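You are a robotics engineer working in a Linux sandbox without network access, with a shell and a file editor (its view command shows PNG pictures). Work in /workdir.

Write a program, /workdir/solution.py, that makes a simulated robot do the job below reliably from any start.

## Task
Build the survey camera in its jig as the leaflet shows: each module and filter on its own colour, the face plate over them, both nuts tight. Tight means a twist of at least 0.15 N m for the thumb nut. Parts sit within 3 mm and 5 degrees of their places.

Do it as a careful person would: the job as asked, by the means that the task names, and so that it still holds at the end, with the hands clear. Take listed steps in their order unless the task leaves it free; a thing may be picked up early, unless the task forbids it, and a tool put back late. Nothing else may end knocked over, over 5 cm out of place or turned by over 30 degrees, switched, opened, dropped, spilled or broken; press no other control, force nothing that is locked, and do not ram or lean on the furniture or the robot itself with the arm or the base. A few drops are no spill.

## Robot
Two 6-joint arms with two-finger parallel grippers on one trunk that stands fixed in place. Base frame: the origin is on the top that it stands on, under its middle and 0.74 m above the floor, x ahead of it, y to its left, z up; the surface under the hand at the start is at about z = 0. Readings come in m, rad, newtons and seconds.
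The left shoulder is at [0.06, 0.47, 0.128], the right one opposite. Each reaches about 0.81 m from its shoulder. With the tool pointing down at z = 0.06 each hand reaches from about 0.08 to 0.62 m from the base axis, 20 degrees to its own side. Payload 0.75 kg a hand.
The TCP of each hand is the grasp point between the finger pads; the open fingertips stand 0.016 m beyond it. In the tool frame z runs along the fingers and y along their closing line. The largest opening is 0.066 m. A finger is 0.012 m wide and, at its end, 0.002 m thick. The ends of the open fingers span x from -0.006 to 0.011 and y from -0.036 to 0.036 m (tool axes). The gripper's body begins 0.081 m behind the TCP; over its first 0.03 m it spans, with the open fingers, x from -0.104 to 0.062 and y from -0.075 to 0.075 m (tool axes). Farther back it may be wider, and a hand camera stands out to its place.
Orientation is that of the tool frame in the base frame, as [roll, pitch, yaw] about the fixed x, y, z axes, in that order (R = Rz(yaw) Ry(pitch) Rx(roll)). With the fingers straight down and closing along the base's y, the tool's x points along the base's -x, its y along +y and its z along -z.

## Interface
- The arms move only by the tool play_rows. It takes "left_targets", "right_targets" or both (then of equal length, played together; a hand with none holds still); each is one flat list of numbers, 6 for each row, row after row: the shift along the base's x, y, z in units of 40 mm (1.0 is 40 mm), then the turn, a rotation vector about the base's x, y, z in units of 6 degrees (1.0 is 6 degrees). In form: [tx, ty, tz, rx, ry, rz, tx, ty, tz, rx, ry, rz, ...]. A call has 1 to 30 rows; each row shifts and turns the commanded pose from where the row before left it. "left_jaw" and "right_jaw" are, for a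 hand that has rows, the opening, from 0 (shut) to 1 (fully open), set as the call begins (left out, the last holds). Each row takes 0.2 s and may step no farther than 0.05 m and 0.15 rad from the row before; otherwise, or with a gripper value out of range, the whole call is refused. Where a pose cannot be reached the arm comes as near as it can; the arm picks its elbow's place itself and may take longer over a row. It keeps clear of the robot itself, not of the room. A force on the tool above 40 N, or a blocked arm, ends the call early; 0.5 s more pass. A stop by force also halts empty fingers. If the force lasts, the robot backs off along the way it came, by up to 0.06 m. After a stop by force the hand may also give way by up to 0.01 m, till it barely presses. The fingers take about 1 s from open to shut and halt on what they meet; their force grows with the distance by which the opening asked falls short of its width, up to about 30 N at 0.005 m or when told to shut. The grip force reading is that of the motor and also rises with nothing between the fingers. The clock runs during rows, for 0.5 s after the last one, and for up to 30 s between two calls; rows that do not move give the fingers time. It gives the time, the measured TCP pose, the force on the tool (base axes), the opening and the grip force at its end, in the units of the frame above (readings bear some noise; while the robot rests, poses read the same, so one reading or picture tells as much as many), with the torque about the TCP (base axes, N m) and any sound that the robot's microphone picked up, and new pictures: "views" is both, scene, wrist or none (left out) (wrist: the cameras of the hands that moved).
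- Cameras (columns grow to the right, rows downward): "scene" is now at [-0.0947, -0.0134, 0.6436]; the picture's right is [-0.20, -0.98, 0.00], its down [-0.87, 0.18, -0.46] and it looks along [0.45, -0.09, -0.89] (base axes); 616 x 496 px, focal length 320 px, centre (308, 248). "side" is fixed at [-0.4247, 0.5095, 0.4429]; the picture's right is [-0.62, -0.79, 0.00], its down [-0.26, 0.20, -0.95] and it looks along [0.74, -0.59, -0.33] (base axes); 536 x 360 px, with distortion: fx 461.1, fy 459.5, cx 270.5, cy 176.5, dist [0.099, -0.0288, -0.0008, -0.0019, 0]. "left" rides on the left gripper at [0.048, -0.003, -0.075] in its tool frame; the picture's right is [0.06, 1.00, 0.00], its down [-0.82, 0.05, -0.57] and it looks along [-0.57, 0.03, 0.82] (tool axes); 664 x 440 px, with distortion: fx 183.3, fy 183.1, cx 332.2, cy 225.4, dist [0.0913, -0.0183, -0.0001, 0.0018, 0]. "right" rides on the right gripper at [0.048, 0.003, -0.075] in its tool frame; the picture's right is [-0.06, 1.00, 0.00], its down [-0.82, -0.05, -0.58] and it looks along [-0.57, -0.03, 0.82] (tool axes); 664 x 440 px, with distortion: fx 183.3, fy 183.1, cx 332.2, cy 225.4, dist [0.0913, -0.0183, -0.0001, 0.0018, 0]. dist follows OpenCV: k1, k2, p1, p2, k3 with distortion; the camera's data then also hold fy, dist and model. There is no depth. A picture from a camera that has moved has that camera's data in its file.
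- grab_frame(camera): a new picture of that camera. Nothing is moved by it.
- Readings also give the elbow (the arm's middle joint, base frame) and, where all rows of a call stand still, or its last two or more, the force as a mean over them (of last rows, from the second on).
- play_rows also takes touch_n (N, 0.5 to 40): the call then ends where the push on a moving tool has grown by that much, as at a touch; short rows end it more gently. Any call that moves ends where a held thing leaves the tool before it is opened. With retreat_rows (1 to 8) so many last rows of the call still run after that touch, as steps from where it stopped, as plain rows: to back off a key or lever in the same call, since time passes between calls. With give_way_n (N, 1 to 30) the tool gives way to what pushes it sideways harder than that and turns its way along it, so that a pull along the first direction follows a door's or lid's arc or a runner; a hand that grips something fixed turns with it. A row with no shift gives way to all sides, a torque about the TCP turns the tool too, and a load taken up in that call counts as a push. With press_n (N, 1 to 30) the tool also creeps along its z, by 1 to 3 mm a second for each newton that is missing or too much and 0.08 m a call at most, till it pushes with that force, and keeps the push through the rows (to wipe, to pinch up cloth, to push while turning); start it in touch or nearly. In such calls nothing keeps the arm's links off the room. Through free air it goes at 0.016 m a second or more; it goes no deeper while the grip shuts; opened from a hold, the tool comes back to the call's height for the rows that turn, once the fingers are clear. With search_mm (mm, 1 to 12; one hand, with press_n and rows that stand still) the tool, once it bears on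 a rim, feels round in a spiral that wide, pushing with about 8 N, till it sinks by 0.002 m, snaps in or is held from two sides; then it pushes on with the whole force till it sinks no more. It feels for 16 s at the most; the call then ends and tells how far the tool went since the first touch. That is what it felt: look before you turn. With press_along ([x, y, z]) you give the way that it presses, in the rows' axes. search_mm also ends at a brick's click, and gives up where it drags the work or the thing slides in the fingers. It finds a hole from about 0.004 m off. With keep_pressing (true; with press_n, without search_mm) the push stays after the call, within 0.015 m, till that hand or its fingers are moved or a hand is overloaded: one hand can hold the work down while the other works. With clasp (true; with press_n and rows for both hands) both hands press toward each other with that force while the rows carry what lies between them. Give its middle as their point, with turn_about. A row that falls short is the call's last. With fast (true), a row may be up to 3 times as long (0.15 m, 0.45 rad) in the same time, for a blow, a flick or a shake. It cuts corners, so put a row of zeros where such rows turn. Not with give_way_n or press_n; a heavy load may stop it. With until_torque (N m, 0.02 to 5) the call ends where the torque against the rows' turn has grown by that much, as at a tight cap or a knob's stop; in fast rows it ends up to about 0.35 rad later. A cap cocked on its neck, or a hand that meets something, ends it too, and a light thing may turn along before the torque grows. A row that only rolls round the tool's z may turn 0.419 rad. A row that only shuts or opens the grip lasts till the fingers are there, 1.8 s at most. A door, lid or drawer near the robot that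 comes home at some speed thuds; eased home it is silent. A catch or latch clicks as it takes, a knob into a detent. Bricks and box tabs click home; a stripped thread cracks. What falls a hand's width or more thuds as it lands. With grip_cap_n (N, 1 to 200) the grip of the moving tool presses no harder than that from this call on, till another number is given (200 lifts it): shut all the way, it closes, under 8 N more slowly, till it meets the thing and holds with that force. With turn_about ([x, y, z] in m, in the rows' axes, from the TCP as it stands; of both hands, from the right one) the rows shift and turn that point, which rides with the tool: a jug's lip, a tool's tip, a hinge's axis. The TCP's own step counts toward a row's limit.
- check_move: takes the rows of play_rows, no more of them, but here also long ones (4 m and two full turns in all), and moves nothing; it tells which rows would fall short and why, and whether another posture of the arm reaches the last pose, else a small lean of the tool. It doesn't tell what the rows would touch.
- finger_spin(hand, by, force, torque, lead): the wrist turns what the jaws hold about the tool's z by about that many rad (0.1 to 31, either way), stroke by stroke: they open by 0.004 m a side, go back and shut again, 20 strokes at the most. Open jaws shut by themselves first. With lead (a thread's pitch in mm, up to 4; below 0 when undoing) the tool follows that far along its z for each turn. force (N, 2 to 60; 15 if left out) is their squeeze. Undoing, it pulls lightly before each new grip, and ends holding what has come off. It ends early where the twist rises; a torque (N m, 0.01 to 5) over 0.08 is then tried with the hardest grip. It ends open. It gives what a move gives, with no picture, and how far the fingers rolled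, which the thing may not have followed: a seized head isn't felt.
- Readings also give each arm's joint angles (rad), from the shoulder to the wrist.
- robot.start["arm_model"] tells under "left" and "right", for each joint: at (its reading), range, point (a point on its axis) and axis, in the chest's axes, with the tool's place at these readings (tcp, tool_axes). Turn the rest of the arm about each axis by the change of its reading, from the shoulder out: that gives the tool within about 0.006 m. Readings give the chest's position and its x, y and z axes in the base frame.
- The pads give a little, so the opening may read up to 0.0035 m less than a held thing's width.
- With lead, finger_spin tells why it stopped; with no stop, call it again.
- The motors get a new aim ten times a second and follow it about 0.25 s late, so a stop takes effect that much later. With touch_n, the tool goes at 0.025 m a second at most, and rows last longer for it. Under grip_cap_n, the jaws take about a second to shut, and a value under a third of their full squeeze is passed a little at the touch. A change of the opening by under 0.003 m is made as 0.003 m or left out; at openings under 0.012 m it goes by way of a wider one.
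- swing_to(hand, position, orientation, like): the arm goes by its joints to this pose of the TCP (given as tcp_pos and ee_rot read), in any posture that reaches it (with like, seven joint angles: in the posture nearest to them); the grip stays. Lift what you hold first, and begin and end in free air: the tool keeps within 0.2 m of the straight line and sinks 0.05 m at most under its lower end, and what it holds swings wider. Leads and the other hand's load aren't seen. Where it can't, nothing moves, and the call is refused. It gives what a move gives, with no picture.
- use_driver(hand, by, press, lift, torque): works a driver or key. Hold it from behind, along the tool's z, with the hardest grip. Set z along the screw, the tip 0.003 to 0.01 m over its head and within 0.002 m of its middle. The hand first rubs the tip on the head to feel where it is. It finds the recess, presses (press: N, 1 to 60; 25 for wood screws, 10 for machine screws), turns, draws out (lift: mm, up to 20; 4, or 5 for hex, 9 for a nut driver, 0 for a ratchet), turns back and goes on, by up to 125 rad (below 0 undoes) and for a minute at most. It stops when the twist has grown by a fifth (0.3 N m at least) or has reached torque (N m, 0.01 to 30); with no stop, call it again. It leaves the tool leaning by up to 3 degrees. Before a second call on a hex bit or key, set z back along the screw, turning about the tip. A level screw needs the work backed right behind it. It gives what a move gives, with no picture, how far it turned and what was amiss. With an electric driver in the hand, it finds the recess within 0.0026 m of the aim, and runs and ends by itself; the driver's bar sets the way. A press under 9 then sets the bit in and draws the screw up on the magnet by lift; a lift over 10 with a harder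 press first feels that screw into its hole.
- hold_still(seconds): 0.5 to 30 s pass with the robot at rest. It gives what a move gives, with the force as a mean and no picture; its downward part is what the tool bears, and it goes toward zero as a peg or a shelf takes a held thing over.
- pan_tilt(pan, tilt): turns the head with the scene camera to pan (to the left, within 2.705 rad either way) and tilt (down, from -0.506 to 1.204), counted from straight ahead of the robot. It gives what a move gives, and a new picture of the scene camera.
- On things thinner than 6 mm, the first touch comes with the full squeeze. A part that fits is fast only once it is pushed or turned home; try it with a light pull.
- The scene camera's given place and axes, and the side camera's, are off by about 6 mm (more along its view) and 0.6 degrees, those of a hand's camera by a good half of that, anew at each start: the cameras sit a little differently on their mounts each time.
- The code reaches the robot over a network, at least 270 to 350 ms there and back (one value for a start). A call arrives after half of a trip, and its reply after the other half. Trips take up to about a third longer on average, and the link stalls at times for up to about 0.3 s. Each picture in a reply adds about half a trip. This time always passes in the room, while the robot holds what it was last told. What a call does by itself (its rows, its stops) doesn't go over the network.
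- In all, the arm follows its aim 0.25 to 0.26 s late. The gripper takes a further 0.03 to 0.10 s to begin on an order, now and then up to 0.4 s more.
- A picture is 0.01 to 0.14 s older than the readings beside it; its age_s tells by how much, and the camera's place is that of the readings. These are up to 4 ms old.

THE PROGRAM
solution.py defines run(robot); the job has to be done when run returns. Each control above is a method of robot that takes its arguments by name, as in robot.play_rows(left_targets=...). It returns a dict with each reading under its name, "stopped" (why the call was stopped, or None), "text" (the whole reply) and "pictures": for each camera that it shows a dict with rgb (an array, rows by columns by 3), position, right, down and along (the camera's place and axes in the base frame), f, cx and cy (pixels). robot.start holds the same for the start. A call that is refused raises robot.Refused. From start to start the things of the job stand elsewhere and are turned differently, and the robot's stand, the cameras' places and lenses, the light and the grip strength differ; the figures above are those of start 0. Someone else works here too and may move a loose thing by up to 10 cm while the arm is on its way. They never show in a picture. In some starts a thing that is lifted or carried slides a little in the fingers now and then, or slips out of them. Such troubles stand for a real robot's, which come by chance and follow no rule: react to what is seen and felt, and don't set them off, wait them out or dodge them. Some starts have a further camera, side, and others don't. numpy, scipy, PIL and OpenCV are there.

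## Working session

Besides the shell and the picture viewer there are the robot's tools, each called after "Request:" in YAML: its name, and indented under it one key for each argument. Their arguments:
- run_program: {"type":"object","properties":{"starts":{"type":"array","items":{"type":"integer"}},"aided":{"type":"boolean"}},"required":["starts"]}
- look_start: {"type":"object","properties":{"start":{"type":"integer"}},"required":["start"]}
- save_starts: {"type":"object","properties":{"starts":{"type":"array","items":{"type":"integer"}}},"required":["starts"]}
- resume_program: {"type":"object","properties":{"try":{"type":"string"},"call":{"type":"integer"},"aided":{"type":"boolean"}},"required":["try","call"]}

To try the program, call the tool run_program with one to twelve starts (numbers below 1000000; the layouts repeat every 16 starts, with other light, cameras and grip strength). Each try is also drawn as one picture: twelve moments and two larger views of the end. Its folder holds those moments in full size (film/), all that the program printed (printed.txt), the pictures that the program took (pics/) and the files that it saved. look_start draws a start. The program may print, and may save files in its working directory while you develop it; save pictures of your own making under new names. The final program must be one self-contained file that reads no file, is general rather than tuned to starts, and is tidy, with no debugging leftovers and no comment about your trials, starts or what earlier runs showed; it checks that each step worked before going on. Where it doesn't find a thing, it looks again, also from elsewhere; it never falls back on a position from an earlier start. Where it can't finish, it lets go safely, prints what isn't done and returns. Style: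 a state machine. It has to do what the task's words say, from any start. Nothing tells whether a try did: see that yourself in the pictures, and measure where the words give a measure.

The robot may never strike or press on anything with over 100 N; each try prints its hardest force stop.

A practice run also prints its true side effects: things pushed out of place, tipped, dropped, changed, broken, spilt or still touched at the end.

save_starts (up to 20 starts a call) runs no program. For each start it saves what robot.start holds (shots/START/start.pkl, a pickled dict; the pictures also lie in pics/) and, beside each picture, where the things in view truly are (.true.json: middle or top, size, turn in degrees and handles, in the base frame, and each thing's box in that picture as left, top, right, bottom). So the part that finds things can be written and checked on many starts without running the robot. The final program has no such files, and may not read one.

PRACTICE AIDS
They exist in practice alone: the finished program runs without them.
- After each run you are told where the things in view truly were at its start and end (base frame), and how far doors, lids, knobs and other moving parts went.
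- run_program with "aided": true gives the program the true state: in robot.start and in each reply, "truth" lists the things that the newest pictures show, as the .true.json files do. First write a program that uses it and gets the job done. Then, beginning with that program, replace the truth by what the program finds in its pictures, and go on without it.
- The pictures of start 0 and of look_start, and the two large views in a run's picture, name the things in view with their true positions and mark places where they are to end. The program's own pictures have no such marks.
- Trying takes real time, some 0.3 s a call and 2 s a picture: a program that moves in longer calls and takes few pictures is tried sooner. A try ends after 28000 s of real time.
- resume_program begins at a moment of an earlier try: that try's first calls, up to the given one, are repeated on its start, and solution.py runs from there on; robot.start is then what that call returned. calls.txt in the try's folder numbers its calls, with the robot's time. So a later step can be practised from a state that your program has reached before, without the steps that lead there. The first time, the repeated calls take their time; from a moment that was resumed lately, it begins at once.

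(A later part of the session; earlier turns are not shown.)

```bash
cd /workdir && wc -l src/*.py dev/*.py && cat src/a_geometry.py src/b_shapes.py src/c_parts.py
```

```text
    76 src/a_geometry.py
    87 src/b_shapes.py
    86 src/c_parts.py
   196 src/d_vision.py
   116 src/e_survey.py
   271 src/f_arm.py
    69 dev/ba.py
    26 dev/ba_prep.py
    36 dev/base.py
    42 dev/common.py
    49 dev/d1.py
    34 dev/e1.py
    42 dev/e10.py
    14 dev/e11.py
     8 dev/e12.py
    14 dev/e2.py
    25 dev/e3.py
    10 dev/e4.py
    31 dev/e5.py
     5 dev/e6.py
   102 dev/e7.py
    46 dev/e7lib.py
    21 dev/e8.py
    10 dev/e9.py
    19 dev/fr.py
     3 dev/fr2.py
     5 dev/fr3.py
    11 dev/k1.py
    19 dev/k2.py
    16 dev/k3.py
    23 dev/k4.py
    29 dev/k5.py
    20 dev/k6.py
    18 dev/k7.py
    53 dev/k8.py
    28 dev/kin.py
    26 dev/lib.py
    10 dev/logwrap.py
    60 dev/m1.py
    18 dev/m2.py
    21 dev/mont.py
    11 dev/plot.py
    20 dev/sv.py
    17 dev/t.py
    85 dev/vis.py
  1928 total
from collections import namedtuple
from itertools import permutations

import cv2
import numpy as np
from scipy import ndimage
from scipy.spatial.transform import Rotation

# ----------------------------------------------------------------------------- geometry

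MM = 0.001
DEG = np.pi / 180
X, Y, Z = np.eye(3)


def turn(vector):
    """Rotation matrix of a rotation vector."""
    return cv2.Rodrigues(np.asarray(vector, float))[0]


def turn_of(matrix):
    """Rotation vector of a rotation matrix."""
    return Rotation.from_matrix(matrix).as_rotvec()


def unit(vector):
    vector = np.asarray(vector, float)
    return vector / np.maximum(np.linalg.norm(vector, axis=-1, keepdims=True), 1e-12)


def square_up(matrix):
    u, _, vt = np.linalg.svd(np.asarray(matrix, float))
    return u @ vt


def wrap(angle, period=2 * np.pi):
    return (angle + period / 2) % period - period / 2


class Pose:
    """A rigid transform: position p and rotation matrix R."""

    def __init__(self, p=(0, 0, 0), R=np.eye(3)):
        self.p, self.R = np.array(p, float), np.array(R, float)

    @staticmethod
    def flat(x, y, z=0.0, yaw=0.0):
        return Pose((x, y, z), turn(Z * yaw))

    def __matmul__(self, other):
        if isinstance(other, Pose):
            return Pose(self.p + self.R @ other.p, self.R @ other.R)
        return np.asarray(other, float) @ self.R.T + self.p

    @property
    def inv(self):
        return Pose(-self.R.T @ self.p, self.R.T)

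    @property
    def yaw(self):
        return np.arctan2(self.R[1, 0], self.R[0, 0])

    @property
    def lean(self):
        return np.arccos(np.clip(self.R[2, 2], -1, 1))

    def moved(self, shift):
        return Pose(self.p + shift, self.R)

    def nudged(self, twist):
        """Shifted and turned about its own origin, by a twist in the outer axes."""
        return Pose(self.p + twist[:3], turn(twist[3:]) @ self.R)

    def twist_to(self, other):
        return np.r_[other.p - self.p, turn_of(other.R @ self.R.T)]


# ----------------------------------------------------------------------------- shapes of the parts

# An upright cylinder or box. Three paints are special: "hole" is cut out of the other solids of its
# shape, "line" is only a thin dark outline, and "skip" hides what is behind it but gives no edges.
Solid = namedtuple("Solid", "round x y hx hy z0 z1 paint")
FILM = 0.02 * MM


def disc(paint, diameter, z0, z1, x=0.0, y=0.0):
    return Solid(True, x, y, diameter / 2, diameter / 2, z0, z1, paint)


def block(paint, sx, sy, z0, z1, x=0.0, y=0.0):
    return Solid(False, x, y, sx / 2, sy / 2, z0, z1, paint)


def span_inside(solid, eye, rays):
    """Where rays from eye enter and leave a solid (enter > leave for a miss)."""
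    rays = np.where(np.abs(rays) < 1e-12, 1e-12, rays)
    origin = eye - (solid.x, solid.y, 0)
    a = (np.array([-solid.hx, -solid.hy, solid.z0]) - origin) / rays
    b = (np.array([solid.hx, solid.hy, solid.z1]) - origin) / rays
    enter, leave = np.minimum(a, b).max(-1), np.maximum(a, b).min(-1)
    if solid.round:
        square = rays[..., 0] ** 2 + rays[..., 1] ** 2
        middle = -(rays[..., :2] @ origin[:2]) / square
        half = middle ** 2 - (origin[:2] @ origin[:2] - solid.hx ** 2) / square
        root = np.sqrt(np.maximum(half, 0))
        enter = np.maximum(enter, middle - root)
        leave = np.where(half > 0, np.minimum(leave, middle + root), -np.inf)
    return enter, leave


def cast(scene, eye, rays):
    """Distance and paint of the first thing on each ray; scene is a list of (shape, pose)."""
    depth = np.full(rays.shape[:-1], np.inf)
    paint = np.full(rays.shape[:-1], "", dtype="U8")
    for shape, pose in scene:
        own_eye, own_rays = pose.inv @ eye, rays @ pose.R
        holes = [span_inside(s, own_eye, own_rays) for s in shape if s.paint == "hole"]
        for solid in shape:
            if solid.paint in ("hole", "line"):
                continue
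            enter, leave = span_inside(solid, own_eye, own_rays)
            for hole_in, hole_out in holes:
                enter = np.where((hole_in <= enter) & (enter < hole_out), hole_out, enter)
            hit = (enter < leave) & (enter > 0) & (enter < depth)
            depth[hit], paint[hit] = enter[hit], solid.paint
    return depth, paint


def wire(shape, eye, step):
    """Points and tangents along all lines of a shape that may show as edges from eye."""
    points, tangents = [np.zeros((0, 3))], [np.zeros((0, 3))]

    def line(a, b):
        a, b = np.array(a), np.array(b)
        length = np.linalg.norm(b - a)
        margin = min(1.5 * MM, length / 4) / length
        share = np.linspace(margin, 1 - margin, max(2, int(length / step)))[:, None]
        points.append(a + (b - a) * share)
        tangents.append(np.tile((b - a) / length, (len(share), 1)))

    for s in shape:
        tall = s.z1 - s.z0 > 0.5 * MM
        levels = (s.z0, s.z1) if tall else (s.z1,)
        if s.round:
            angle = np.linspace(0, 2 * np.pi, max(8, int(2 * np.pi * s.hx / step)), endpoint=False)
            ring = np.c_[np.cos(angle), np.sin(angle), 0 * angle]
            for z in levels:
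                points.append(ring * s.hx + (s.x, s.y, z))
                tangents.append(np.cross(Z, ring))
            off = eye[:2] - (s.x, s.y)
            spread = np.arccos(min(1.0, s.hx / max(np.linalg.norm(off), 1e-9)))
            sides = np.arctan2(off[1], off[0]) + np.array([-spread, spread])
            posts = np.c_[s.x + s.hx * np.cos(sides), s.y + s.hx * np.sin(sides)]
        else:
            posts = np.array([(s.x + i * s.hx, s.y + j * s.hy) for i, j in ((1, 1), (-1, 1), (-1, -1), (1, -1))])
            for z in levels:
                for a, b in zip(posts, np.roll(posts, 1, 0)):
                    line((*a, z), (*b, z))
        if s.z1 - s.z0 > 4 * MM:
            for post in posts:
                line((*post, s.z0), (*post, s.z1))
    return np.vstack(points), np.vstack(tangents)



COLOURS = ("red", "green", "blue", "purple")
CORNERS = ((1, 1), (1, -1), (-1, 1), (-1, -1))
PITCH = 25 * MM            # pockets lie this far from the housing's middle, along both axes
STUD = 68 * MM             # and the studs this far along its y
RIM = 28.5 * MM            # heights above the table
FLOOR = 16 * MM
POST_TOP = 45.6 * MM
STUD_TOP = 55 * MM
BODY = 26 * MM             # height of a module without its lens barrel
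BARREL_TOP = 36.8 * MM
SHEET = 2.8 * MM           # thickness of the face plate
LEAFLET_WIDTH = 0.42
JIG = [block("white", 136 * MM, 178 * MM, 0, 8 * MM), block("white", 118 * MM, 118 * MM, 8 * MM, 18 * MM)]
MAST = [disc("skip", 0.1, 0, 0.02), disc("skip", 0.07, 0, 0.7)]


def housing_shape(frames):
    shape = [block("white", 100 * MM, 100 * MM, 8 * MM, RIM)]
    for (i, j), colour in zip(CORNERS, frames):
        shape.append(block(colour, 39.85 * MM, 39.85 * MM, RIM, RIM + FILM, i * PITCH, j * PITCH))
        shape.append(block("hole", 31.3 * MM, 31.3 * MM, FLOOR, RIM + 2 * FILM, i * PITCH, j * PITCH))
    for side in (-1, 1):
        shape.append(disc("white", 14 * MM, 8 * MM, POST_TOP, 0, side * STUD))
        shape.append(disc("skip", 5 * MM, POST_TOP, STUD_TOP, 0, side * STUD))
    return shape


def module_shape(colour):
    screws = [disc("white", 3 * MM, BODY, BODY + FILM, i * 11.95 * MM, j * 11.95 * MM) for i, j in CORNERS]
    return [block(colour, 29.2 * MM, 29.2 * MM, 0, BODY), disc("black", 15.6 * MM, BODY, BARREL_TOP), *screws]


def filter_shape(colour):
    return [disc(colour, 28.7 * MM, 0, 2 * MM), disc(colour, 21.85 * MM, 2 * MM, 15.7 * MM),
            disc(colour, 17.9 * MM, 15.7 * MM, 18.3 * MM), disc("line", 15.85 * MM, 18.3 * MM, 18.3 * MM)]


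def plate_shape():
    shape = [block("black", 156 * MM, 92.3 * MM, 0, SHEET), block("black", 14 * MM, 14 * MM, SHEET, 25 * MM),
             disc("red", 10.8 * MM, 25 * MM, 25 * MM + FILM)]
    shape += [disc("hole", 23.65 * MM, -FILM, SHEET + FILM, i * PITCH, j * PITCH) for i, j in CORNERS]
    return shape + [disc("hole", 5.6 * MM, -FILM, SHEET + FILM, i * STUD, 0) for i in (-1, 1)]


def nut_shape():
    return [disc("gold", 23.3 * MM, 9.3 * MM, 21.2 * MM), disc("gold", 14 * MM, 0, 9.3 * MM),
            disc("black", 5.1 * MM, 21.2 * MM, 21.2 * MM + FILM)]


def finger_shape(opening):
    """The two fingers in the tool frame, a little generous; edges that they hide are left out."""
    shape = []
    for back in np.arange(0, 64, 8) * MM:
        far = back + 8 * MM
        x0, x1 = -2.5 * MM - 0.36 * far, 9.7 * MM + 0.2 * far
        y0, y1 = opening / 2 - 0.5 * MM + 0.09 * back, opening / 2 + 3 * MM + 0.5 * far
        for side in (-1, 1):
            shape.append(block("skip", x1 - x0, y1 - y0, 16 * MM - far, 16.5 * MM - back, (x0 + x1) / 2, side * (y0 + y1) / 2))
    return shape


def hand_points(opening):
    """Points on the outside of the fingers, and on that of the gripper's body, in the tool frame."""
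    fingers = [(x, side * y, 16 * MM - back)
               for back in np.array([0, 4, 8, 13, 19, 26, 35, 45, 60, 78]) * MM for side in (-1, 1)
               for x in np.linspace(-1.5 * MM - 0.35 * back, 8.7 * MM + 0.2 * back, 3)
               for y in (opening / 2 + 0.1 * back, opening / 2 + 2.5 * MM + 0.5 * min(back, 0.06))]
    body = [(x, y, z) for z in (-0.081, -0.111, -0.15) for x in np.linspace(-0.104, 0.062, 7) for y in np.linspace(-0.075, 0.075, 7)]
    camera = [(x, y, -0.062) for x in (0.034, 0.064) for y in (-0.016, 0.016)]
    return np.array(fingers), np.array(body + camera)


def clearance(points, scene):
    """How far points stay from a list of (shape, pose); below zero where they are inside."""
    least = 1.0
    for shape, pose in scene:
        own = pose.inv @ points
        for s in shape:
            if s.paint != "hole" and s.z1 - s.z0 > 2 * FILM:
                across = np.abs(own[:, :2] - (s.x, s.y))
                gaps = [np.hypot(*across.T) - s.hx] if s.round else list((across - (s.hx, s.hy)).T)
                gaps = np.array(gaps + [np.maximum(s.z0 - own[:, 2], own[:, 2] - s.z1)])
                least = min(least, (np.linalg.norm(np.maximum(gaps, 0), axis=0) + np.minimum(gaps.max(0), 0)).min())
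    return least
```

```bash
cd /workdir && cat src/d_vision.py src/e_survey.py
```

```text
# ----------------------------------------------------------------------------- pictures and edge fitting

def log_colour(rgb):
    return np.log(np.asarray(rgb, np.float32) + 12)


def chroma(rgb):
    """Colour apart from brightness, as a complex number."""
    r, g, b = np.moveaxis(log_colour(rgb), -1, 0)
    return (2 * r - g - b) / 6 ** 0.5 + 1j * (g - b) / 2 ** 0.5


HUES = {"red": 0, "gold": 48, "green": 132, "blue": 212, "purple": 277}


def likeness(rgb, paint):
    """How strongly colours speak for a paint; about 0 for neutral ones."""
    if paint in HUES:
        own = chroma(rgb) * np.exp(-1j * HUES[paint] * DEG)
        return np.clip(own.real - 0.8 * np.abs(own.imag), -0.1, 1.1)
    if paint == "black":
        return np.clip(0.6 * (np.log(200) - log_colour(rgb).max(-1)) - 0.6 * np.abs(chroma(rgb)), -0.3, 1.2)
    return np.zeros(np.shape(rgb)[:-1])


class View:
    """A picture, its lens, and the pose of its camera (x right, y down, z along)."""

    def __init__(self, picture, pose=None):
        self.rgb = np.asarray(picture["rgb"], np.float32)
        self.focal = np.array([picture["f"], picture.get("fy") or picture["f"]], float)
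        self.centre = np.array([picture["cx"], picture["cy"]], float) - 0.5
        self.dist = np.zeros(5) if picture.get("dist") is None else np.array(picture["dist"], float)
        axes = np.array([picture["right"], picture["down"], picture["along"]], float).T
        self.pose = pose or Pose(picture["position"], square_up(axes))

    def _bend(self, x, y):
        k1, k2, p1, p2, k3 = self.dist
        r2 = np.minimum(x * x + y * y, 4.5)
        gain = 1 + r2 * (k1 + r2 * (k2 + r2 * k3))
        bent = (x * gain + 2 * p1 * x * y + p2 * (r2 + 2 * x * x), y * gain + p1 * (r2 + 2 * y * y) + 2 * p2 * x * y)
        return np.stack(bent, -1) * self.focal + self.centre

    def pixel(self, points):
        own = self.pose.inv @ points
        depth = np.maximum(own[..., 2], 1e-4)
        return self._bend(own[..., 0] / depth, own[..., 1] / depth)

    def ray(self, pixels):
        flat = (pixels - self.centre) / self.focal
        for _ in range(10 if self.dist.any() else 0):
            flat = flat + 0.9 * (pixels - self._bend(flat[..., 0], flat[..., 1])) / self.focal
        return unit(np.concatenate([flat, np.ones_like(flat[..., :1])], -1)) @ self.pose.R.T

    def on_level(self, pixels, z):
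        rays = self.ray(np.asarray(pixels, float))
        return self.pose.p + rays * ((z - self.pose.p[2]) / np.minimum(rays[..., 2:], -1e-3))

    def shows(self, pixels, margin=0):
        height, width = self.rgb.shape[:2]
        return np.all((pixels >= margin) & (pixels <= np.array([width, height]) - 1 - margin), -1)

    def colour(self, pixels):
        return sample(self.rgb, pixels)


def sample(image, pixels):
    """Bilinear values of an image at (column, row) places."""
    height, width = image.shape[:2]
    u = np.clip(pixels[..., 0], 0, width - 1.001)
    v = np.clip(pixels[..., 1], 0, height - 1.001)
    i, j = u.astype(int), v.astype(int)
    a, b = u - i, v - j
    if image.ndim == 3:
        a, b = a[..., None], b[..., None]
    return (image[j, i] * (1 - a) + image[j, i + 1] * a) * (1 - b) + (image[j + 1, i] * (1 - a) + image[j + 1, i + 1] * a) * b


Edges = namedtuple("Edges", "points normals behind ahead")
Fit = namedtuple("Fit", "pose share count information")


def visible_edges(view, shape, pose, others=(), step=1.5 * MM, room=1.5):
    """The places where a shape shows a clean change of paint, with the paints on both sides."""
    eye = view.pose.p
    borders, lines = (wire([s for s in shape if (s.paint == "line") == thin], pose.inv @ eye, step) for thin in (False, True))
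    points, tangents = np.hstack([borders, lines])
    thin = np.arange(len(points)) >= len(borders[0])
    pixels = view.pixel(pose @ points)
    along = unit(view.pixel(pose @ (points + tangents * 1e-5)) - pixels)
    normals = np.c_[along[:, 1], -along[:, 0]]
    probes = pixels[:, None] + normals[:, None] * np.array([-room, -0.1, 0.1, room])[:, None]
    depth, paint = cast([(shape, pose), *others], eye, view.ray(probes))
    own_depth = np.linalg.norm(pose @ points - eye, axis=1)
    good = (paint[:, 0] == paint[:, 1]) & ((paint[:, 1] == paint[:, 2]) == thin) & (paint[:, 2] == paint[:, 3])
    good &= (np.abs(depth[:, 1:3].min(1) - own_depth) < 1.5 * MM) & view.shows(pixels, 4)
    good &= (paint != "skip").all(1) & ~np.isin(paint, ("white", "")).all(1)
    paint[thin] = "line"
    return Edges(points[good], normals[good], paint[good, 1], paint[good, 2])


def contrast(edges, colours):
    """For colours sampled across each edge: high on its near side, low on its far side."""
    value = np.zeros(colours.shape[:-1])
    for paint in set(edges.behind) | set(edges.ahead):
        for side, sign in ((edges.behind, 1), (edges.ahead, -1)):
            rows = side == paint
            value[rows] += sign * likeness(colours[rows], paint)
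    return value


def find_edges(view, edges, pose, reach):
    """The nearest fitting edge across each expected one: its pixel, and whether there is one."""
    fine, gap = 0.25, 6
    offsets = np.arange(-reach - 2.5, reach + 2.51, fine)
    start = view.pixel(pose @ edges.points)
    colours = view.colour(start[:, None] + edges.normals[:, None] * offsets[:, None])
    value = contrast(edges, colours)
    drop = np.zeros_like(value)
    drop[:, gap:-gap] = value[:, :-2 * gap] - value[:, 2 * gap:]
    slope = np.linalg.norm(ndimage.gaussian_filter1d(colours, 2.5, axis=1, order=1, mode="nearest"), axis=2)
    thin = edges.behind == "line"
    slope[thin] = drop[thin] = np.maximum(40 * ndimage.gaussian_filter1d(log_colour(colours[thin]).max(-1), 3, axis=1, order=2), 0)
    peak = (slope >= np.roll(slope, 1, 1)) & (slope > np.roll(slope, -1, 1)) & (np.abs(offsets) <= reach)
    merit = np.where(peak & (drop > 0.07), np.minimum(drop, 0.5) * np.sqrt(slope), 0)
    merit *= np.exp(-0.5 * (offsets / reach) ** 2)
    best, rows = np.clip(merit.argmax(1), 1, len(offsets) - 2), np.arange(len(start))
    a, b, c = slope[rows, best - 1], slope[rows, best], slope[rows, best + 1]
    offset = offsets[best] + fine * np.clip(0.5 * (a - c) / np.minimum(a - 2 * b + c, -1e-9), -1, 1)
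    return start + edges.normals * offset[:, None], merit[rows, best] > 0


def slide_search(view, shape, pose, radius, others=(), yaws=(0.0,), stride=2 * MM, axes=(X, Y)):
    """The shift along two axes, and the turn about the upright, that best lay a shape on the picture."""
    grid = np.arange(-radius, radius + 1e-9, stride)
    shifts = grid[:, None, None] * axes[0] + grid[None, :, None] * axes[1]
    shifts = shifts[np.linalg.norm(shifts, axis=2) <= radius + 1e-9]
    soft = cv2.GaussianBlur(view.rgb, (0, 0), 1.0)
    shade = log_colour(soft.max(-1))
    maps, best = {}, (-np.inf, pose)
    for yaw in yaws:
        turned = Pose(pose.p, turn(Z * yaw) @ pose.R)
        edges = shape if isinstance(shape, Edges) else visible_edges(view, shape, turned, others, 2 * MM)
        if len(edges.points) < 6:
            continue
        edges = Edges(*(field[::max(1, len(edges.points) // 90)] for field in edges))
        thin = edges.behind == "line"
        pixels = view.pixel((turned @ edges.points)[:, None] + shifts)
        drop = np.zeros(pixels.shape[:2])
        for paint in (set(edges.behind) | set(edges.ahead)) - {"line"}:
            if paint not in maps:
                maps[paint] = likeness(soft, paint)
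            for side, sign in ((edges.behind, 1), (edges.ahead, -1)):
                rows = side == paint
                across = 2.0 * edges.normals[rows, None]
                drop[rows] += sign * (sample(maps[paint], pixels[rows] - across) - sample(maps[paint], pixels[rows] + across))
        if thin.any():
            across = 2.0 * edges.normals[thin, None]
            left, middle, right = (sample(shade, pixels[thin] + k * across) for k in (-1, 0, 1))
            drop[thin] = 2 * (np.minimum(left, right) - middle)
        score = np.tanh(drop / 0.3).mean(0)
        if score.max() > best[0]:
            best = (score.max(), turned.moved(shifts[score.argmax()]))
    return best[1], best[0]


def fit(view, shape, pose, spread, others=(), prior=None, reaches=(4, 2.5, 1.5, 1.5), step=1.5 * MM):
    """Moves a shape (or given edges) onto a picture. spread says how far it may lie from prior."""
    prior = prior or pose
    spread = np.asarray(spread, float)
    firmness = np.diag(spread ** -2.0) if spread.ndim == 1 else np.linalg.inv(spread)
    share, count, information = 0.0, 0, np.zeros((6, 6))
    for reach in reaches:
        edges = shape if isinstance(shape, Edges) else visible_edges(view, shape, pose, others, step)
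        if len(edges.points) < 6:
            return Fit(pose, 0.0, 0, np.zeros((6, 6)))
        seen, found = find_edges(view, edges, pose, reach)
        noise = 0.15 * max(1.0, found.sum() / 25) ** 0.5

        def miss(candidate):
            return np.sum((view.pixel(candidate @ edges.points) - seen) * edges.normals, 1)

        error = miss(pose)
        slopes = np.stack([(miss(pose.nudged(d * 1e-5)) - error) / 1e-5 for d in np.eye(6)], 1)
        change = np.zeros(6)
        for scale in np.linspace(reach / 2, max(reach / 5, 0.3), 5):
            weight = found / (1 + ((error + slopes @ change) / scale) ** 2) ** 1.5 / noise ** 2
            information = slopes.T @ (slopes * weight[:, None])
            pull = firmness @ pose.twist_to(prior) - slopes.T @ (weight * error)
            change = np.linalg.solve(information + firmness, pull)
        pose = pose.nudged(change)
        count = int(np.sum(found & (np.abs(miss(pose)) < 0.7)))
        share = count / len(found)
    return Fit(pose, share, count, information)


# ----------------------------------------------------------------------------- finding things on the table

CELL = 3 * MM
GROUND = np.stack(np.meshgrid(np.arange(-0.09, 0.78, CELL), np.arange(-0.69, 0.69, CELL), indexing="ij"), -1)


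def footprint(solids, spots):
    """Which of some places (x, y) lie over a list of solids."""
    inside = np.zeros(spots.shape[:-1], bool)
    for s in solids:
        across = np.abs(spots - (s.x, s.y))
        inside |= np.linalg.norm(across, axis=-1) < s.hx if s.round else np.all(across < (s.hx, s.hy), -1)
    return inside


class Survey:
    """A picture of the table, searched for the things of the job."""

    def __init__(self, view, hidden=()):
        self.view = view
        height, width = view.rgb.shape[:2]
        self.pixels = np.stack(np.meshgrid(np.arange(width), np.arange(height)), -1).astype(float)
        self.rays = view.ray(self.pixels)
        self.spots = view.pose.p + self.rays * ((0.012 - view.pose.p[2]) / np.minimum(self.rays[..., 2:], -1e-3))
        self.open = cast(hidden, view.pose.p, self.rays)[0] == np.inf
        near = self.open & (np.abs(self.spots[..., 0] - 0.27) < 0.25) & (np.abs(self.spots[..., 1]) < 0.6)
        self.soft = cv2.GaussianBlur(view.rgb, (0, 0), 0.7)
        self.table = np.median(self.soft[near], 0) if near.any() else np.full(3, 128.0)
        self.strange = np.clip(np.abs(chroma(self.soft) - chroma(self.table)) / max(0.2, 0.7 * abs(chroma(self.table))), 0, 1)

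    def from_above(self, image, z, unseen):
        pixels = self.view.pixel(np.dstack([GROUND, np.full(GROUND.shape[:2], z)]))
        known = self.view.shows(pixels) & (sample(self.open.astype(float), pixels) > 0.5)
        return np.where(known, sample(image, pixels), unseen).astype(np.float32)

    def outline(self, zones, z, yaws, allowed):
        """The flat pose at which weighted zones (weight, solids, cut-outs) best sort things from table."""
        plan = self.from_above(self.strange, z, 0.5)
        half = int(max(np.hypot(abs(s.x) + s.hx, abs(s.y) + s.hy) for _, solids, _ in zones for s in solids) / CELL) + 1
        grid = np.stack(np.meshgrid(*[np.arange(-half, half + 1) * CELL] * 2, indexing="ij"), -1)
        best = (None, -1.0)
        for yaw in yaws:
            own = grid @ turn(Z * yaw)[:2, :2]
            masks = [(weight, footprint(solids, own) & ~footprint(cuts, own)) for weight, solids, cuts in zones]
            kernel = sum(weight * mask / mask.sum() for weight, mask in masks).astype(np.float32)
            score = np.where(allowed, cv2.filter2D(plan, -1, kernel, borderType=cv2.BORDER_REPLICATE), -1)
            if score.max() > best[1]:
                best = (Pose.flat(*GROUND.reshape(-1, 2)[score.argmax()], 0, yaw), score.max())
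        return best

    def leaflet(self):
        """The middle of the leaflet's foot, with x pointing behind it; or None."""
        sheet = [block("", 0.05, LEAFLET_WIDTH, 0, 0, 0.025)]
        front = [block("", 0.03, LEAFLET_WIDTH, 0, 0, -0.015)]
        beside = [block("", 0.03, 0.04, 0, 0, 0.015, side * (LEAFLET_WIDTH / 2 + 0.03)) for side in (-1, 1)]
        pose, score = self.outline([(1, sheet, []), (-0.7, front, []), (-0.3, beside, [])], 0,
                                   np.arange(-45, 46, 3) * DEG, GROUND[..., 0] > 0.3)
        return pose if score > 0.6 else None

    def housing(self):
        """The housing's pose and the colours of its frames, or None."""
        base = JIG[:1]
        around = [block("", 2 * base[0].hx + 0.04, 2 * base[0].hy + 0.04, 0, 0)]
        jig, score = self.outline([(1, base, []), (-1, around, base)], base[0].z1, np.arange(-90, 90, 3) * DEG,
                                  (np.abs(GROUND[..., 0] - 0.3) < 0.2) & (np.abs(GROUND[..., 1]) < 0.35))
        if score < 0.45:
            return None
        along = np.linspace(-1, 1, 9)
        square = 17.8 * MM * np.array([(t, s) for t in along for s in (-1, 1)] + [(s, t) for t in along for s in (-1, 1)])
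        frames = np.array([np.c_[square + PITCH * np.array(corner), np.full(len(square), RIM)] for corner in CORNERS])
        steps = np.arange(-14, 14.1, 1.0) * MM
        shifts = np.stack(np.meshgrid(steps, steps, [0], indexing="ij"), -1).reshape(-1, 3)
        best = (-np.inf,)
        for yaw in np.arange(-6, 6.1, 1.0) * DEG:
            pose = Pose(jig.p, turn(Z * yaw) @ jig.R)
            tints = chroma(self.view.colour(self.view.pixel((pose @ frames)[:, :, None] + shifts))).mean(1)
            tints -= tints.mean(0)
            for order in permutations(COLOURS):
                score = sum((tint * np.exp(-1j * HUES[colour] * DEG)).real for tint, colour in zip(tints, order))
                if score.max() > best[0]:
                    best = (score.max(), pose.moved(shifts[score.argmax()]), order)
        return best[1:] if best[0] > 0.25 else None

    def plate(self, allowed):
        """The face plate's pose, or None."""
        sheet, holes = plate_shape()[:1], [s for s in plate_shape() if s.paint == "hole" and s.hx > 5 * MM]
        around = [block("", 2 * sheet[0].hx + 0.03, 2 * sheet[0].hy + 0.03, 0, 0)]
        cores = [s._replace(hx=0.6 * s.hx) for s in holes]
        pose, score = self.outline([(1, sheet, holes), (-0.55, around, sheet), (-0.45, cores, [])], SHEET,
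                                   np.arange(-90, 90, 4) * DEG, allowed)
        return pose if score > 0.55 else None

    def patches(self, paint, known):
        """Places and seen areas of the small patches of a paint, those on known things left out."""
        value = likeness(self.soft, paint) - max(likeness(self.table, paint), 0)
        if paint == "gold":
            value = likeness(self.soft * (self.table.mean() / self.table) ** 0.3, paint)
        labels, count = ndimage.label((value > 0.16) & self.open)
        found = []
        for index, box in enumerate(ndimage.find_objects(labels), 1):
            box = tuple(slice(max(side.start - 6, 0), side.stop + 6) for side in box)
            own = labels[box] == index
            if not 4 <= own.sum() <= 5000:
                continue
            own[own] = cast(known, self.view.pose.p, self.rays[box][own])[0] == np.inf
            own &= value[box] > 0.45 * value[box][own].max(initial=0)
            if own.sum() < 4:
                continue
            place = self.spots[box][own].mean(0)
            own_axes = self.view.pose.inv @ place
            area = own.sum() * own_axes[2] ** 3 / np.linalg.norm(own_axes) / self.view.focal.prod()
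            around = ndimage.binary_dilation(own, iterations=6) & ~ndimage.binary_dilation(own, iterations=3)
            on_table = np.mean(self.strange[box][around] < 0.6) if around.any() else 0
            found.append((Pose.flat(*place[:2]), area, value[box][own].mean(), on_table))
        return found
```

```bash
cd /workdir && cat src/f_arm.py
```

```text
# ----------------------------------------------------------------------------- the arms

JOINTS = [0, 1, 3, 4, 5, 6]          # the readings list a seventh, fixed joint
DOWN = np.diag([-1.0, 1.0, -1.0])
OPENING = 66 * MM
TIP = np.array([3.6, 0, 16]) * MM    # middle of the fingertips' end in the tool frame
PLAY = np.array([2, 18, 4, 1.5, 2.2, 2]) * 1e-3      # half of each joint's friction band, rad
ENCODER = 0.5e-3                     # noise of a joint reading, rad
# Expected size of an arm's errors: joint zeros, sag per metre of lever, its stand, its camera's mount.
ERROR_SIZES = np.r_[[0.04] * 6, [0.025] * 6, [0.012, 0.012, 0.004, 0.005, 0.005, 0.01], [0.004] * 3, [0.007] * 3]


def twist_map(lever):
    """Carries a twist about one point over to a point that lies lever away from it."""
    matrix = np.eye(6)
    matrix[:3, 3:] = np.cross(np.eye(3), lever).T
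    return matrix


def finger_edges(view, opening):
    """The outline of the two fingertips, in the tool frame, as the hand's camera sees it."""
    points, normals = [], []
    for side in (-1, 1):
        front = np.array([8.65 * MM, side * opening / 2, TIP[2]])
        back = np.array([-1.45 * MM, side * opening / 2, TIP[2]])
        outer, inner = np.array([0.19, side * 0.485, -1]), np.array([-0.354, side * 0.099, -1])
        lines = ((0.8 * front + 0.2 * back, 0.2 * front + 0.8 * back, -side),
                 (front + side * MM * Y + outer * 3 * MM, front + side * MM * Y + outer * 22 * MM, side),
                 (back + inner * 2 * MM, back + inner * 25 * MM, -side))
        for a, b, sign in lines:
            along = unit(view.pixel(b) - view.pixel(a))
            points.append(np.linspace(a, b, 14))
            normals.append(np.tile(sign * np.array([along[1], -along[0]]), (14, 1)))
    count = 14 * len(points)
    return Edges(np.vstack(points), np.vstack(normals), np.full(count, "black"), np.full(count, ""))


class Chain:
    """The joints of one arm, and its errors as far as they are known."""

    def __init__(self, start, side):
        model = start["arm_model"][side]
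        chest = Pose(start["chest position"], square_up(np.array(start["chest axes"]).T))
        self.rest = np.array(model["at"])[JOINTS]
        self.limits = np.array(model["range"])[JOINTS]
        self.points = chest @ np.array(model["point"])[JOINTS]
        self.axes = unit(np.array(model["axis"])[JOINTS] @ chest.R.T)
        self.tool = chest @ Pose(model["tcp"], square_up(np.array(model["tool_axes"]).T))
        self.shoulder = self.points[1]
        self.errors = np.zeros(len(ERROR_SIZES))

    def nominal(self, q):
        """Tool pose and Jacobian as the robot itself reckons them."""
        link, points, axes = Pose(), [], []
        for point, axis, angle in zip(self.points, self.axes, q - self.rest):
            points.append(link @ point)
            axes.append(link.R @ axis)
            R = turn(axis * angle)
            link = link @ Pose(point - R @ point, R)
        tool = link @ self.tool
        return tool, np.vstack([np.cross(axes, tool.p - np.array(points)).T, np.array(axes).T])

    def actual(self, q):
        """Tool pose and Jacobian with the errors taken in."""
        lever = -self.nominal(q)[1][2]
        tool, jacobian = self.nominal(q + self.errors[:6] + self.errors[6:12] * lever)
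        stand = Pose(self.shoulder).nudged(self.errors[12:18]) @ Pose(-self.shoulder)
        return stand @ tool, jacobian

    @staticmethod
    def solve(forward, target, q):
        """Joint angles that bring forward to target, or None."""
        q = np.array(q, float)
        for _ in range(30):
            tool, jacobian = forward(q)
            miss = tool.twist_to(target)
            if np.abs(miss).max() < 2e-5:
                return q
            change = np.linalg.solve(jacobian.T @ jacobian + 1e-6 * np.eye(6), jacobian.T @ miss)
            q += change * min(1.0, 0.5 / np.abs(change).max())
        return None

    def reach(self, target):
        """Joint angles, elbow up and well inside their ranges, for a true tool pose; or None."""
        wrist = target.p - 0.2 * target.R[:, 2] - self.shoulder
        share = np.linalg.norm(wrist) / 0.606
        if not 0.27 < share < 0.99:
            return None
        heading = np.arctan2(wrist[1], wrist[0])
        bend = 2 * np.arccos(share)
        rise = np.arctan2(wrist[2], np.hypot(*wrist[:2]))
        q = np.array([heading * np.sign(self.axes[0, 2]), 1.37 - rise - bend / 2, bend + 0.2, 0, 1.3, 0])
        guess, jacobian = self.actual(q)
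        q[5] = wrap(guess.yaw - target.yaw) * -np.sign(jacobian[5, 5])
        q = self.solve(self.actual, target, q)
        if q is None:
            return None
        q[5] = wrap(q[5])
        inside = np.all(q > self.limits[:, 0] + 0.12) and np.all(q < self.limits[:, 1] - 0.12)
        return q if inside and q[2] > 0.48 and q[4] > 0.3 and abs(q[3]) < 1.3 else None


class Friction:
    """How far each joint trails its command: a steady sag, plus or minus the play of its friction."""

    def __init__(self):
        self.state = np.c_[np.zeros(6), PLAY]
        self.spread = np.array([np.diag([8e-3, 0.3 * play]) ** 2 for play in PLAY])

    def lag(self, way):
        return self.state[:, 0] + way * self.state[:, 1]

    def learn(self, way, went, lag):
        self.spread[:, 0, 0] += min(6e-3, 0.3e-3 + 0.02 * np.linalg.norm(went[:5])) ** 2
        self.spread[:, 1, 1] += (0.03 * PLAY) ** 2
        surprise = lag - self.lag(way)
        for j in np.flatnonzero((way * went > 1.5e-3) | (way * surprise > 0)):
            slope = np.array([1, way[j]])
            noise = min(5e-3, 1e-3 + 0.015 * abs(went[j]))
            gain = self.spread[j] @ slope / (slope @ self.spread[j] @ slope + noise ** 2)
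            self.state[j] += gain * surprise[j]
            self.spread[j] -= np.outer(gain, slope @ self.spread[j])
        self.state[:, 1] = np.clip(self.state[:, 1], 0.2 * PLAY, 2.5 * PLAY)


class Arm:
    """One arm: its readings, its camera, and moves that allow for the friction of its joints."""

    def __init__(self, robot, side):
        self.robot, self.side = robot, side
        self.chain = Chain(robot.start, side)
        self.read(robot.start)
        self.aim = self.q.copy()                 # the joints' command
        self.friction = Friction()
        given = View(robot.start["pictures"].get(side) or robot.grab_frame(camera=side)["pictures"][side])
        self.given_mount = self.chain.nominal(self.q)[0].inv @ given.pose
        self.sightings = []                      # (joints, camera pose, information) from the housing
        self.finger_fit = None
        self.view = None

    # readings and calibration

    def read(self, reply):
        self.reply = reply
        q = np.array(reply[self.side + "_joint angles"])[JOINTS]
        told = Pose(reply[self.side + "_tcp_pos"], Rotation.from_euler("xyz", reply[self.side + "_ee_rot"]).as_matrix())
        tool, jacobian = self.chain.nominal(q)
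        weight = np.array([3.0] * 3 + [1.0] * 3)
        scaled = jacobian * weight[:, None]
        self.q = q + np.linalg.solve(scaled.T @ scaled + 0.3 * np.eye(6), scaled.T @ (weight * tool.twist_to(told)))
        self.width = reply[self.side + "_grip_width"]
        if self.side in (reply.get("pictures") or {}):
            self.view = View(reply["pictures"][self.side])

    @property
    def tool(self):
        return self.chain.actual(self.q)[0]

    @property
    def mount(self):
        return self.given_mount.nudged(self.chain.errors[18:])

    def look(self):
        self.play([self.aim], views="wrist")
        self.view.pose = self.tool @ self.mount
        return self.view

    def sight_fingers(self, pictures):
        """Finds where the camera sits on the hand from pictures of the open fingers."""
        view = View(self.reply["pictures"][self.side], self.mount)
        view.rgb = np.median(pictures, 0).astype(np.float32)
        edges = finger_edges(view, self.width)
        start = slide_search(view, edges, Pose(), 10 * MM, stride=MM)[0]
        found = fit(view, edges, start, [0.005] * 3 + [0.01] * 3, prior=Pose(), reaches=(6, 4, 3, 2, 1.5))
        if found.share > 0.6:
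            carry = np.linalg.inv(twist_map(view.pose.p - found.pose.p))
            self.finger_fit = (found.pose.inv @ view.pose, carry.T @ found.information @ carry)
        return found.share > 0.6

    def sight_housing(self, view, found, housing):
        """Takes a fit of the housing as a measurement of the camera's pose."""
        camera = housing @ found.pose.inv @ view.pose
        carry = np.linalg.inv(twist_map(view.pose.p - found.pose.p))
        self.sightings.append((self.q.copy(), camera, carry.T @ found.information @ carry))
        self.calibrate()

    def calibrate(self):
        chain = self.chain
        for _ in range(3):
            normal = np.diag(ERROR_SIZES ** -2.0)
            pull = -normal @ chain.errors
            for q, seen, information in self.sightings:
                tool, jacobian = chain.actual(q)
                camera = tool @ self.mount
                joints = twist_map(camera.p - tool.p) @ jacobian
                slopes = np.hstack([joints, joints * -jacobian[2], twist_map(camera.p - chain.shoulder),
                                    np.kron(np.eye(2), tool.R)])
                scatter = joints @ joints.T * (1.5 * ENCODER) ** 2 + np.diag([0.1 * MM] * 3 + [1e-3] * 3) ** 2
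                weight = information @ np.linalg.inv(np.eye(6) + scatter @ information)
                normal += slopes.T @ weight @ slopes
                pull += slopes.T @ weight @ camera.twist_to(seen)
            if self.finger_fit:
                seen, information = self.finger_fit
                normal[18:, 18:] += information
                pull[18:] += information @ self.mount.twist_to(seen)
            chain.errors = chain.errors + np.linalg.solve(normal, pull)

    # moves

    def play(self, aims, jaw=None, **options):
        """Runs the joints' command through a list of aims, one row each."""
        poses = [self.chain.nominal(q)[0] for q in [self.aim, *aims]]
        scale = np.array([0.04] * 3 + [6 * DEG] * 3)
        rows = [a.twist_to(b) / scale for a, b in zip(poses, poses[1:])]
        if jaw is not None:
            options[self.side + "_jaw"] = float(np.clip(jaw / OPENING, 0, 1))
        for first in range(0, len(rows), 30):
            options[self.side + "_targets"] = np.ravel(rows[first:first + 30]).tolist()
            self.read(self.robot.play_rows(**options))
            if self.reply["stopped"]:
                self.aim = self.q + self.friction.lag(0)
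                return False
        self.aim = np.array(aims[-1])
        return True

    def anchor(self):
        """Makes the robot's command and the aim kept here agree again."""
        pose = self.chain.nominal(self.aim)[0]
        self.read(self.robot.swing_to(hand=self.side, position=pose.p.tolist(), like=np.insert(self.q, 2, 0).tolist(),
                                      orientation=Rotation.from_matrix(pose.R).as_euler("xyz").tolist()))

    def follow(self, path, jaw=None, pace=1.0, **options):
        """Leads the joints along a path of wanted readings, each pulled through its friction band."""
        before, aims, last = self.q.copy(), [], self.aim
        way = np.zeros(6)
        for a, b in zip([before, *path], path):
            way = np.where(np.abs(b - a) > 0.4e-3, np.sign(b - a), way)
            goal = b + self.friction.lag(way)
            step = self.chain.nominal(last)[0].twist_to(self.chain.nominal(goal)[0])
            count = int(np.ceil(max(np.linalg.norm(step[:3]) / 0.035, np.linalg.norm(step[3:]) / 0.13, 1e-6) / pace))
            aims += [last + (goal - last) * (k + 1) / count for k in range(count)]
            last = goal
        if not self.play(aims + [last] * 3 + [path[-1] + self.friction.lag(0)], jaw, **options):
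            return False
        self.friction.learn(way, self.q - before, last - self.q)
        return True

    def line(self, target, jaw=None, pace=1.0, **options):
        """A straight move of the tool to a true pose."""
        start, path, q = self.tool, [], self.q
        twist = start.twist_to(target)
        count = int(np.ceil(max(np.linalg.norm(twist[:3]) / 0.02, np.linalg.norm(twist[3:]) / 0.12, 1e-6) / pace))
        for k in range(count):
            q = Chain.solve(self.chain.actual, start.nudged(twist * (k + 1) / count), q)
            if q is None:
                return False
            path.append(q)
        return self.follow(path, jaw, **options)

    def settle(self, target, tolerance=0.5 * MM, point=TIP, tries=6):
        """Corrects the tool until a point that rides with it is at its place."""
        for _ in range(tries):
            tool = self.tool
            miss = target @ point - tool @ point
            if max(np.hypot(*miss[:2]), abs(miss[2]) / 2, np.linalg.norm(tool.twist_to(target)[3:]) * 0.04) < tolerance:
                return True
            if not self.line(target):
                return False
        return False
```

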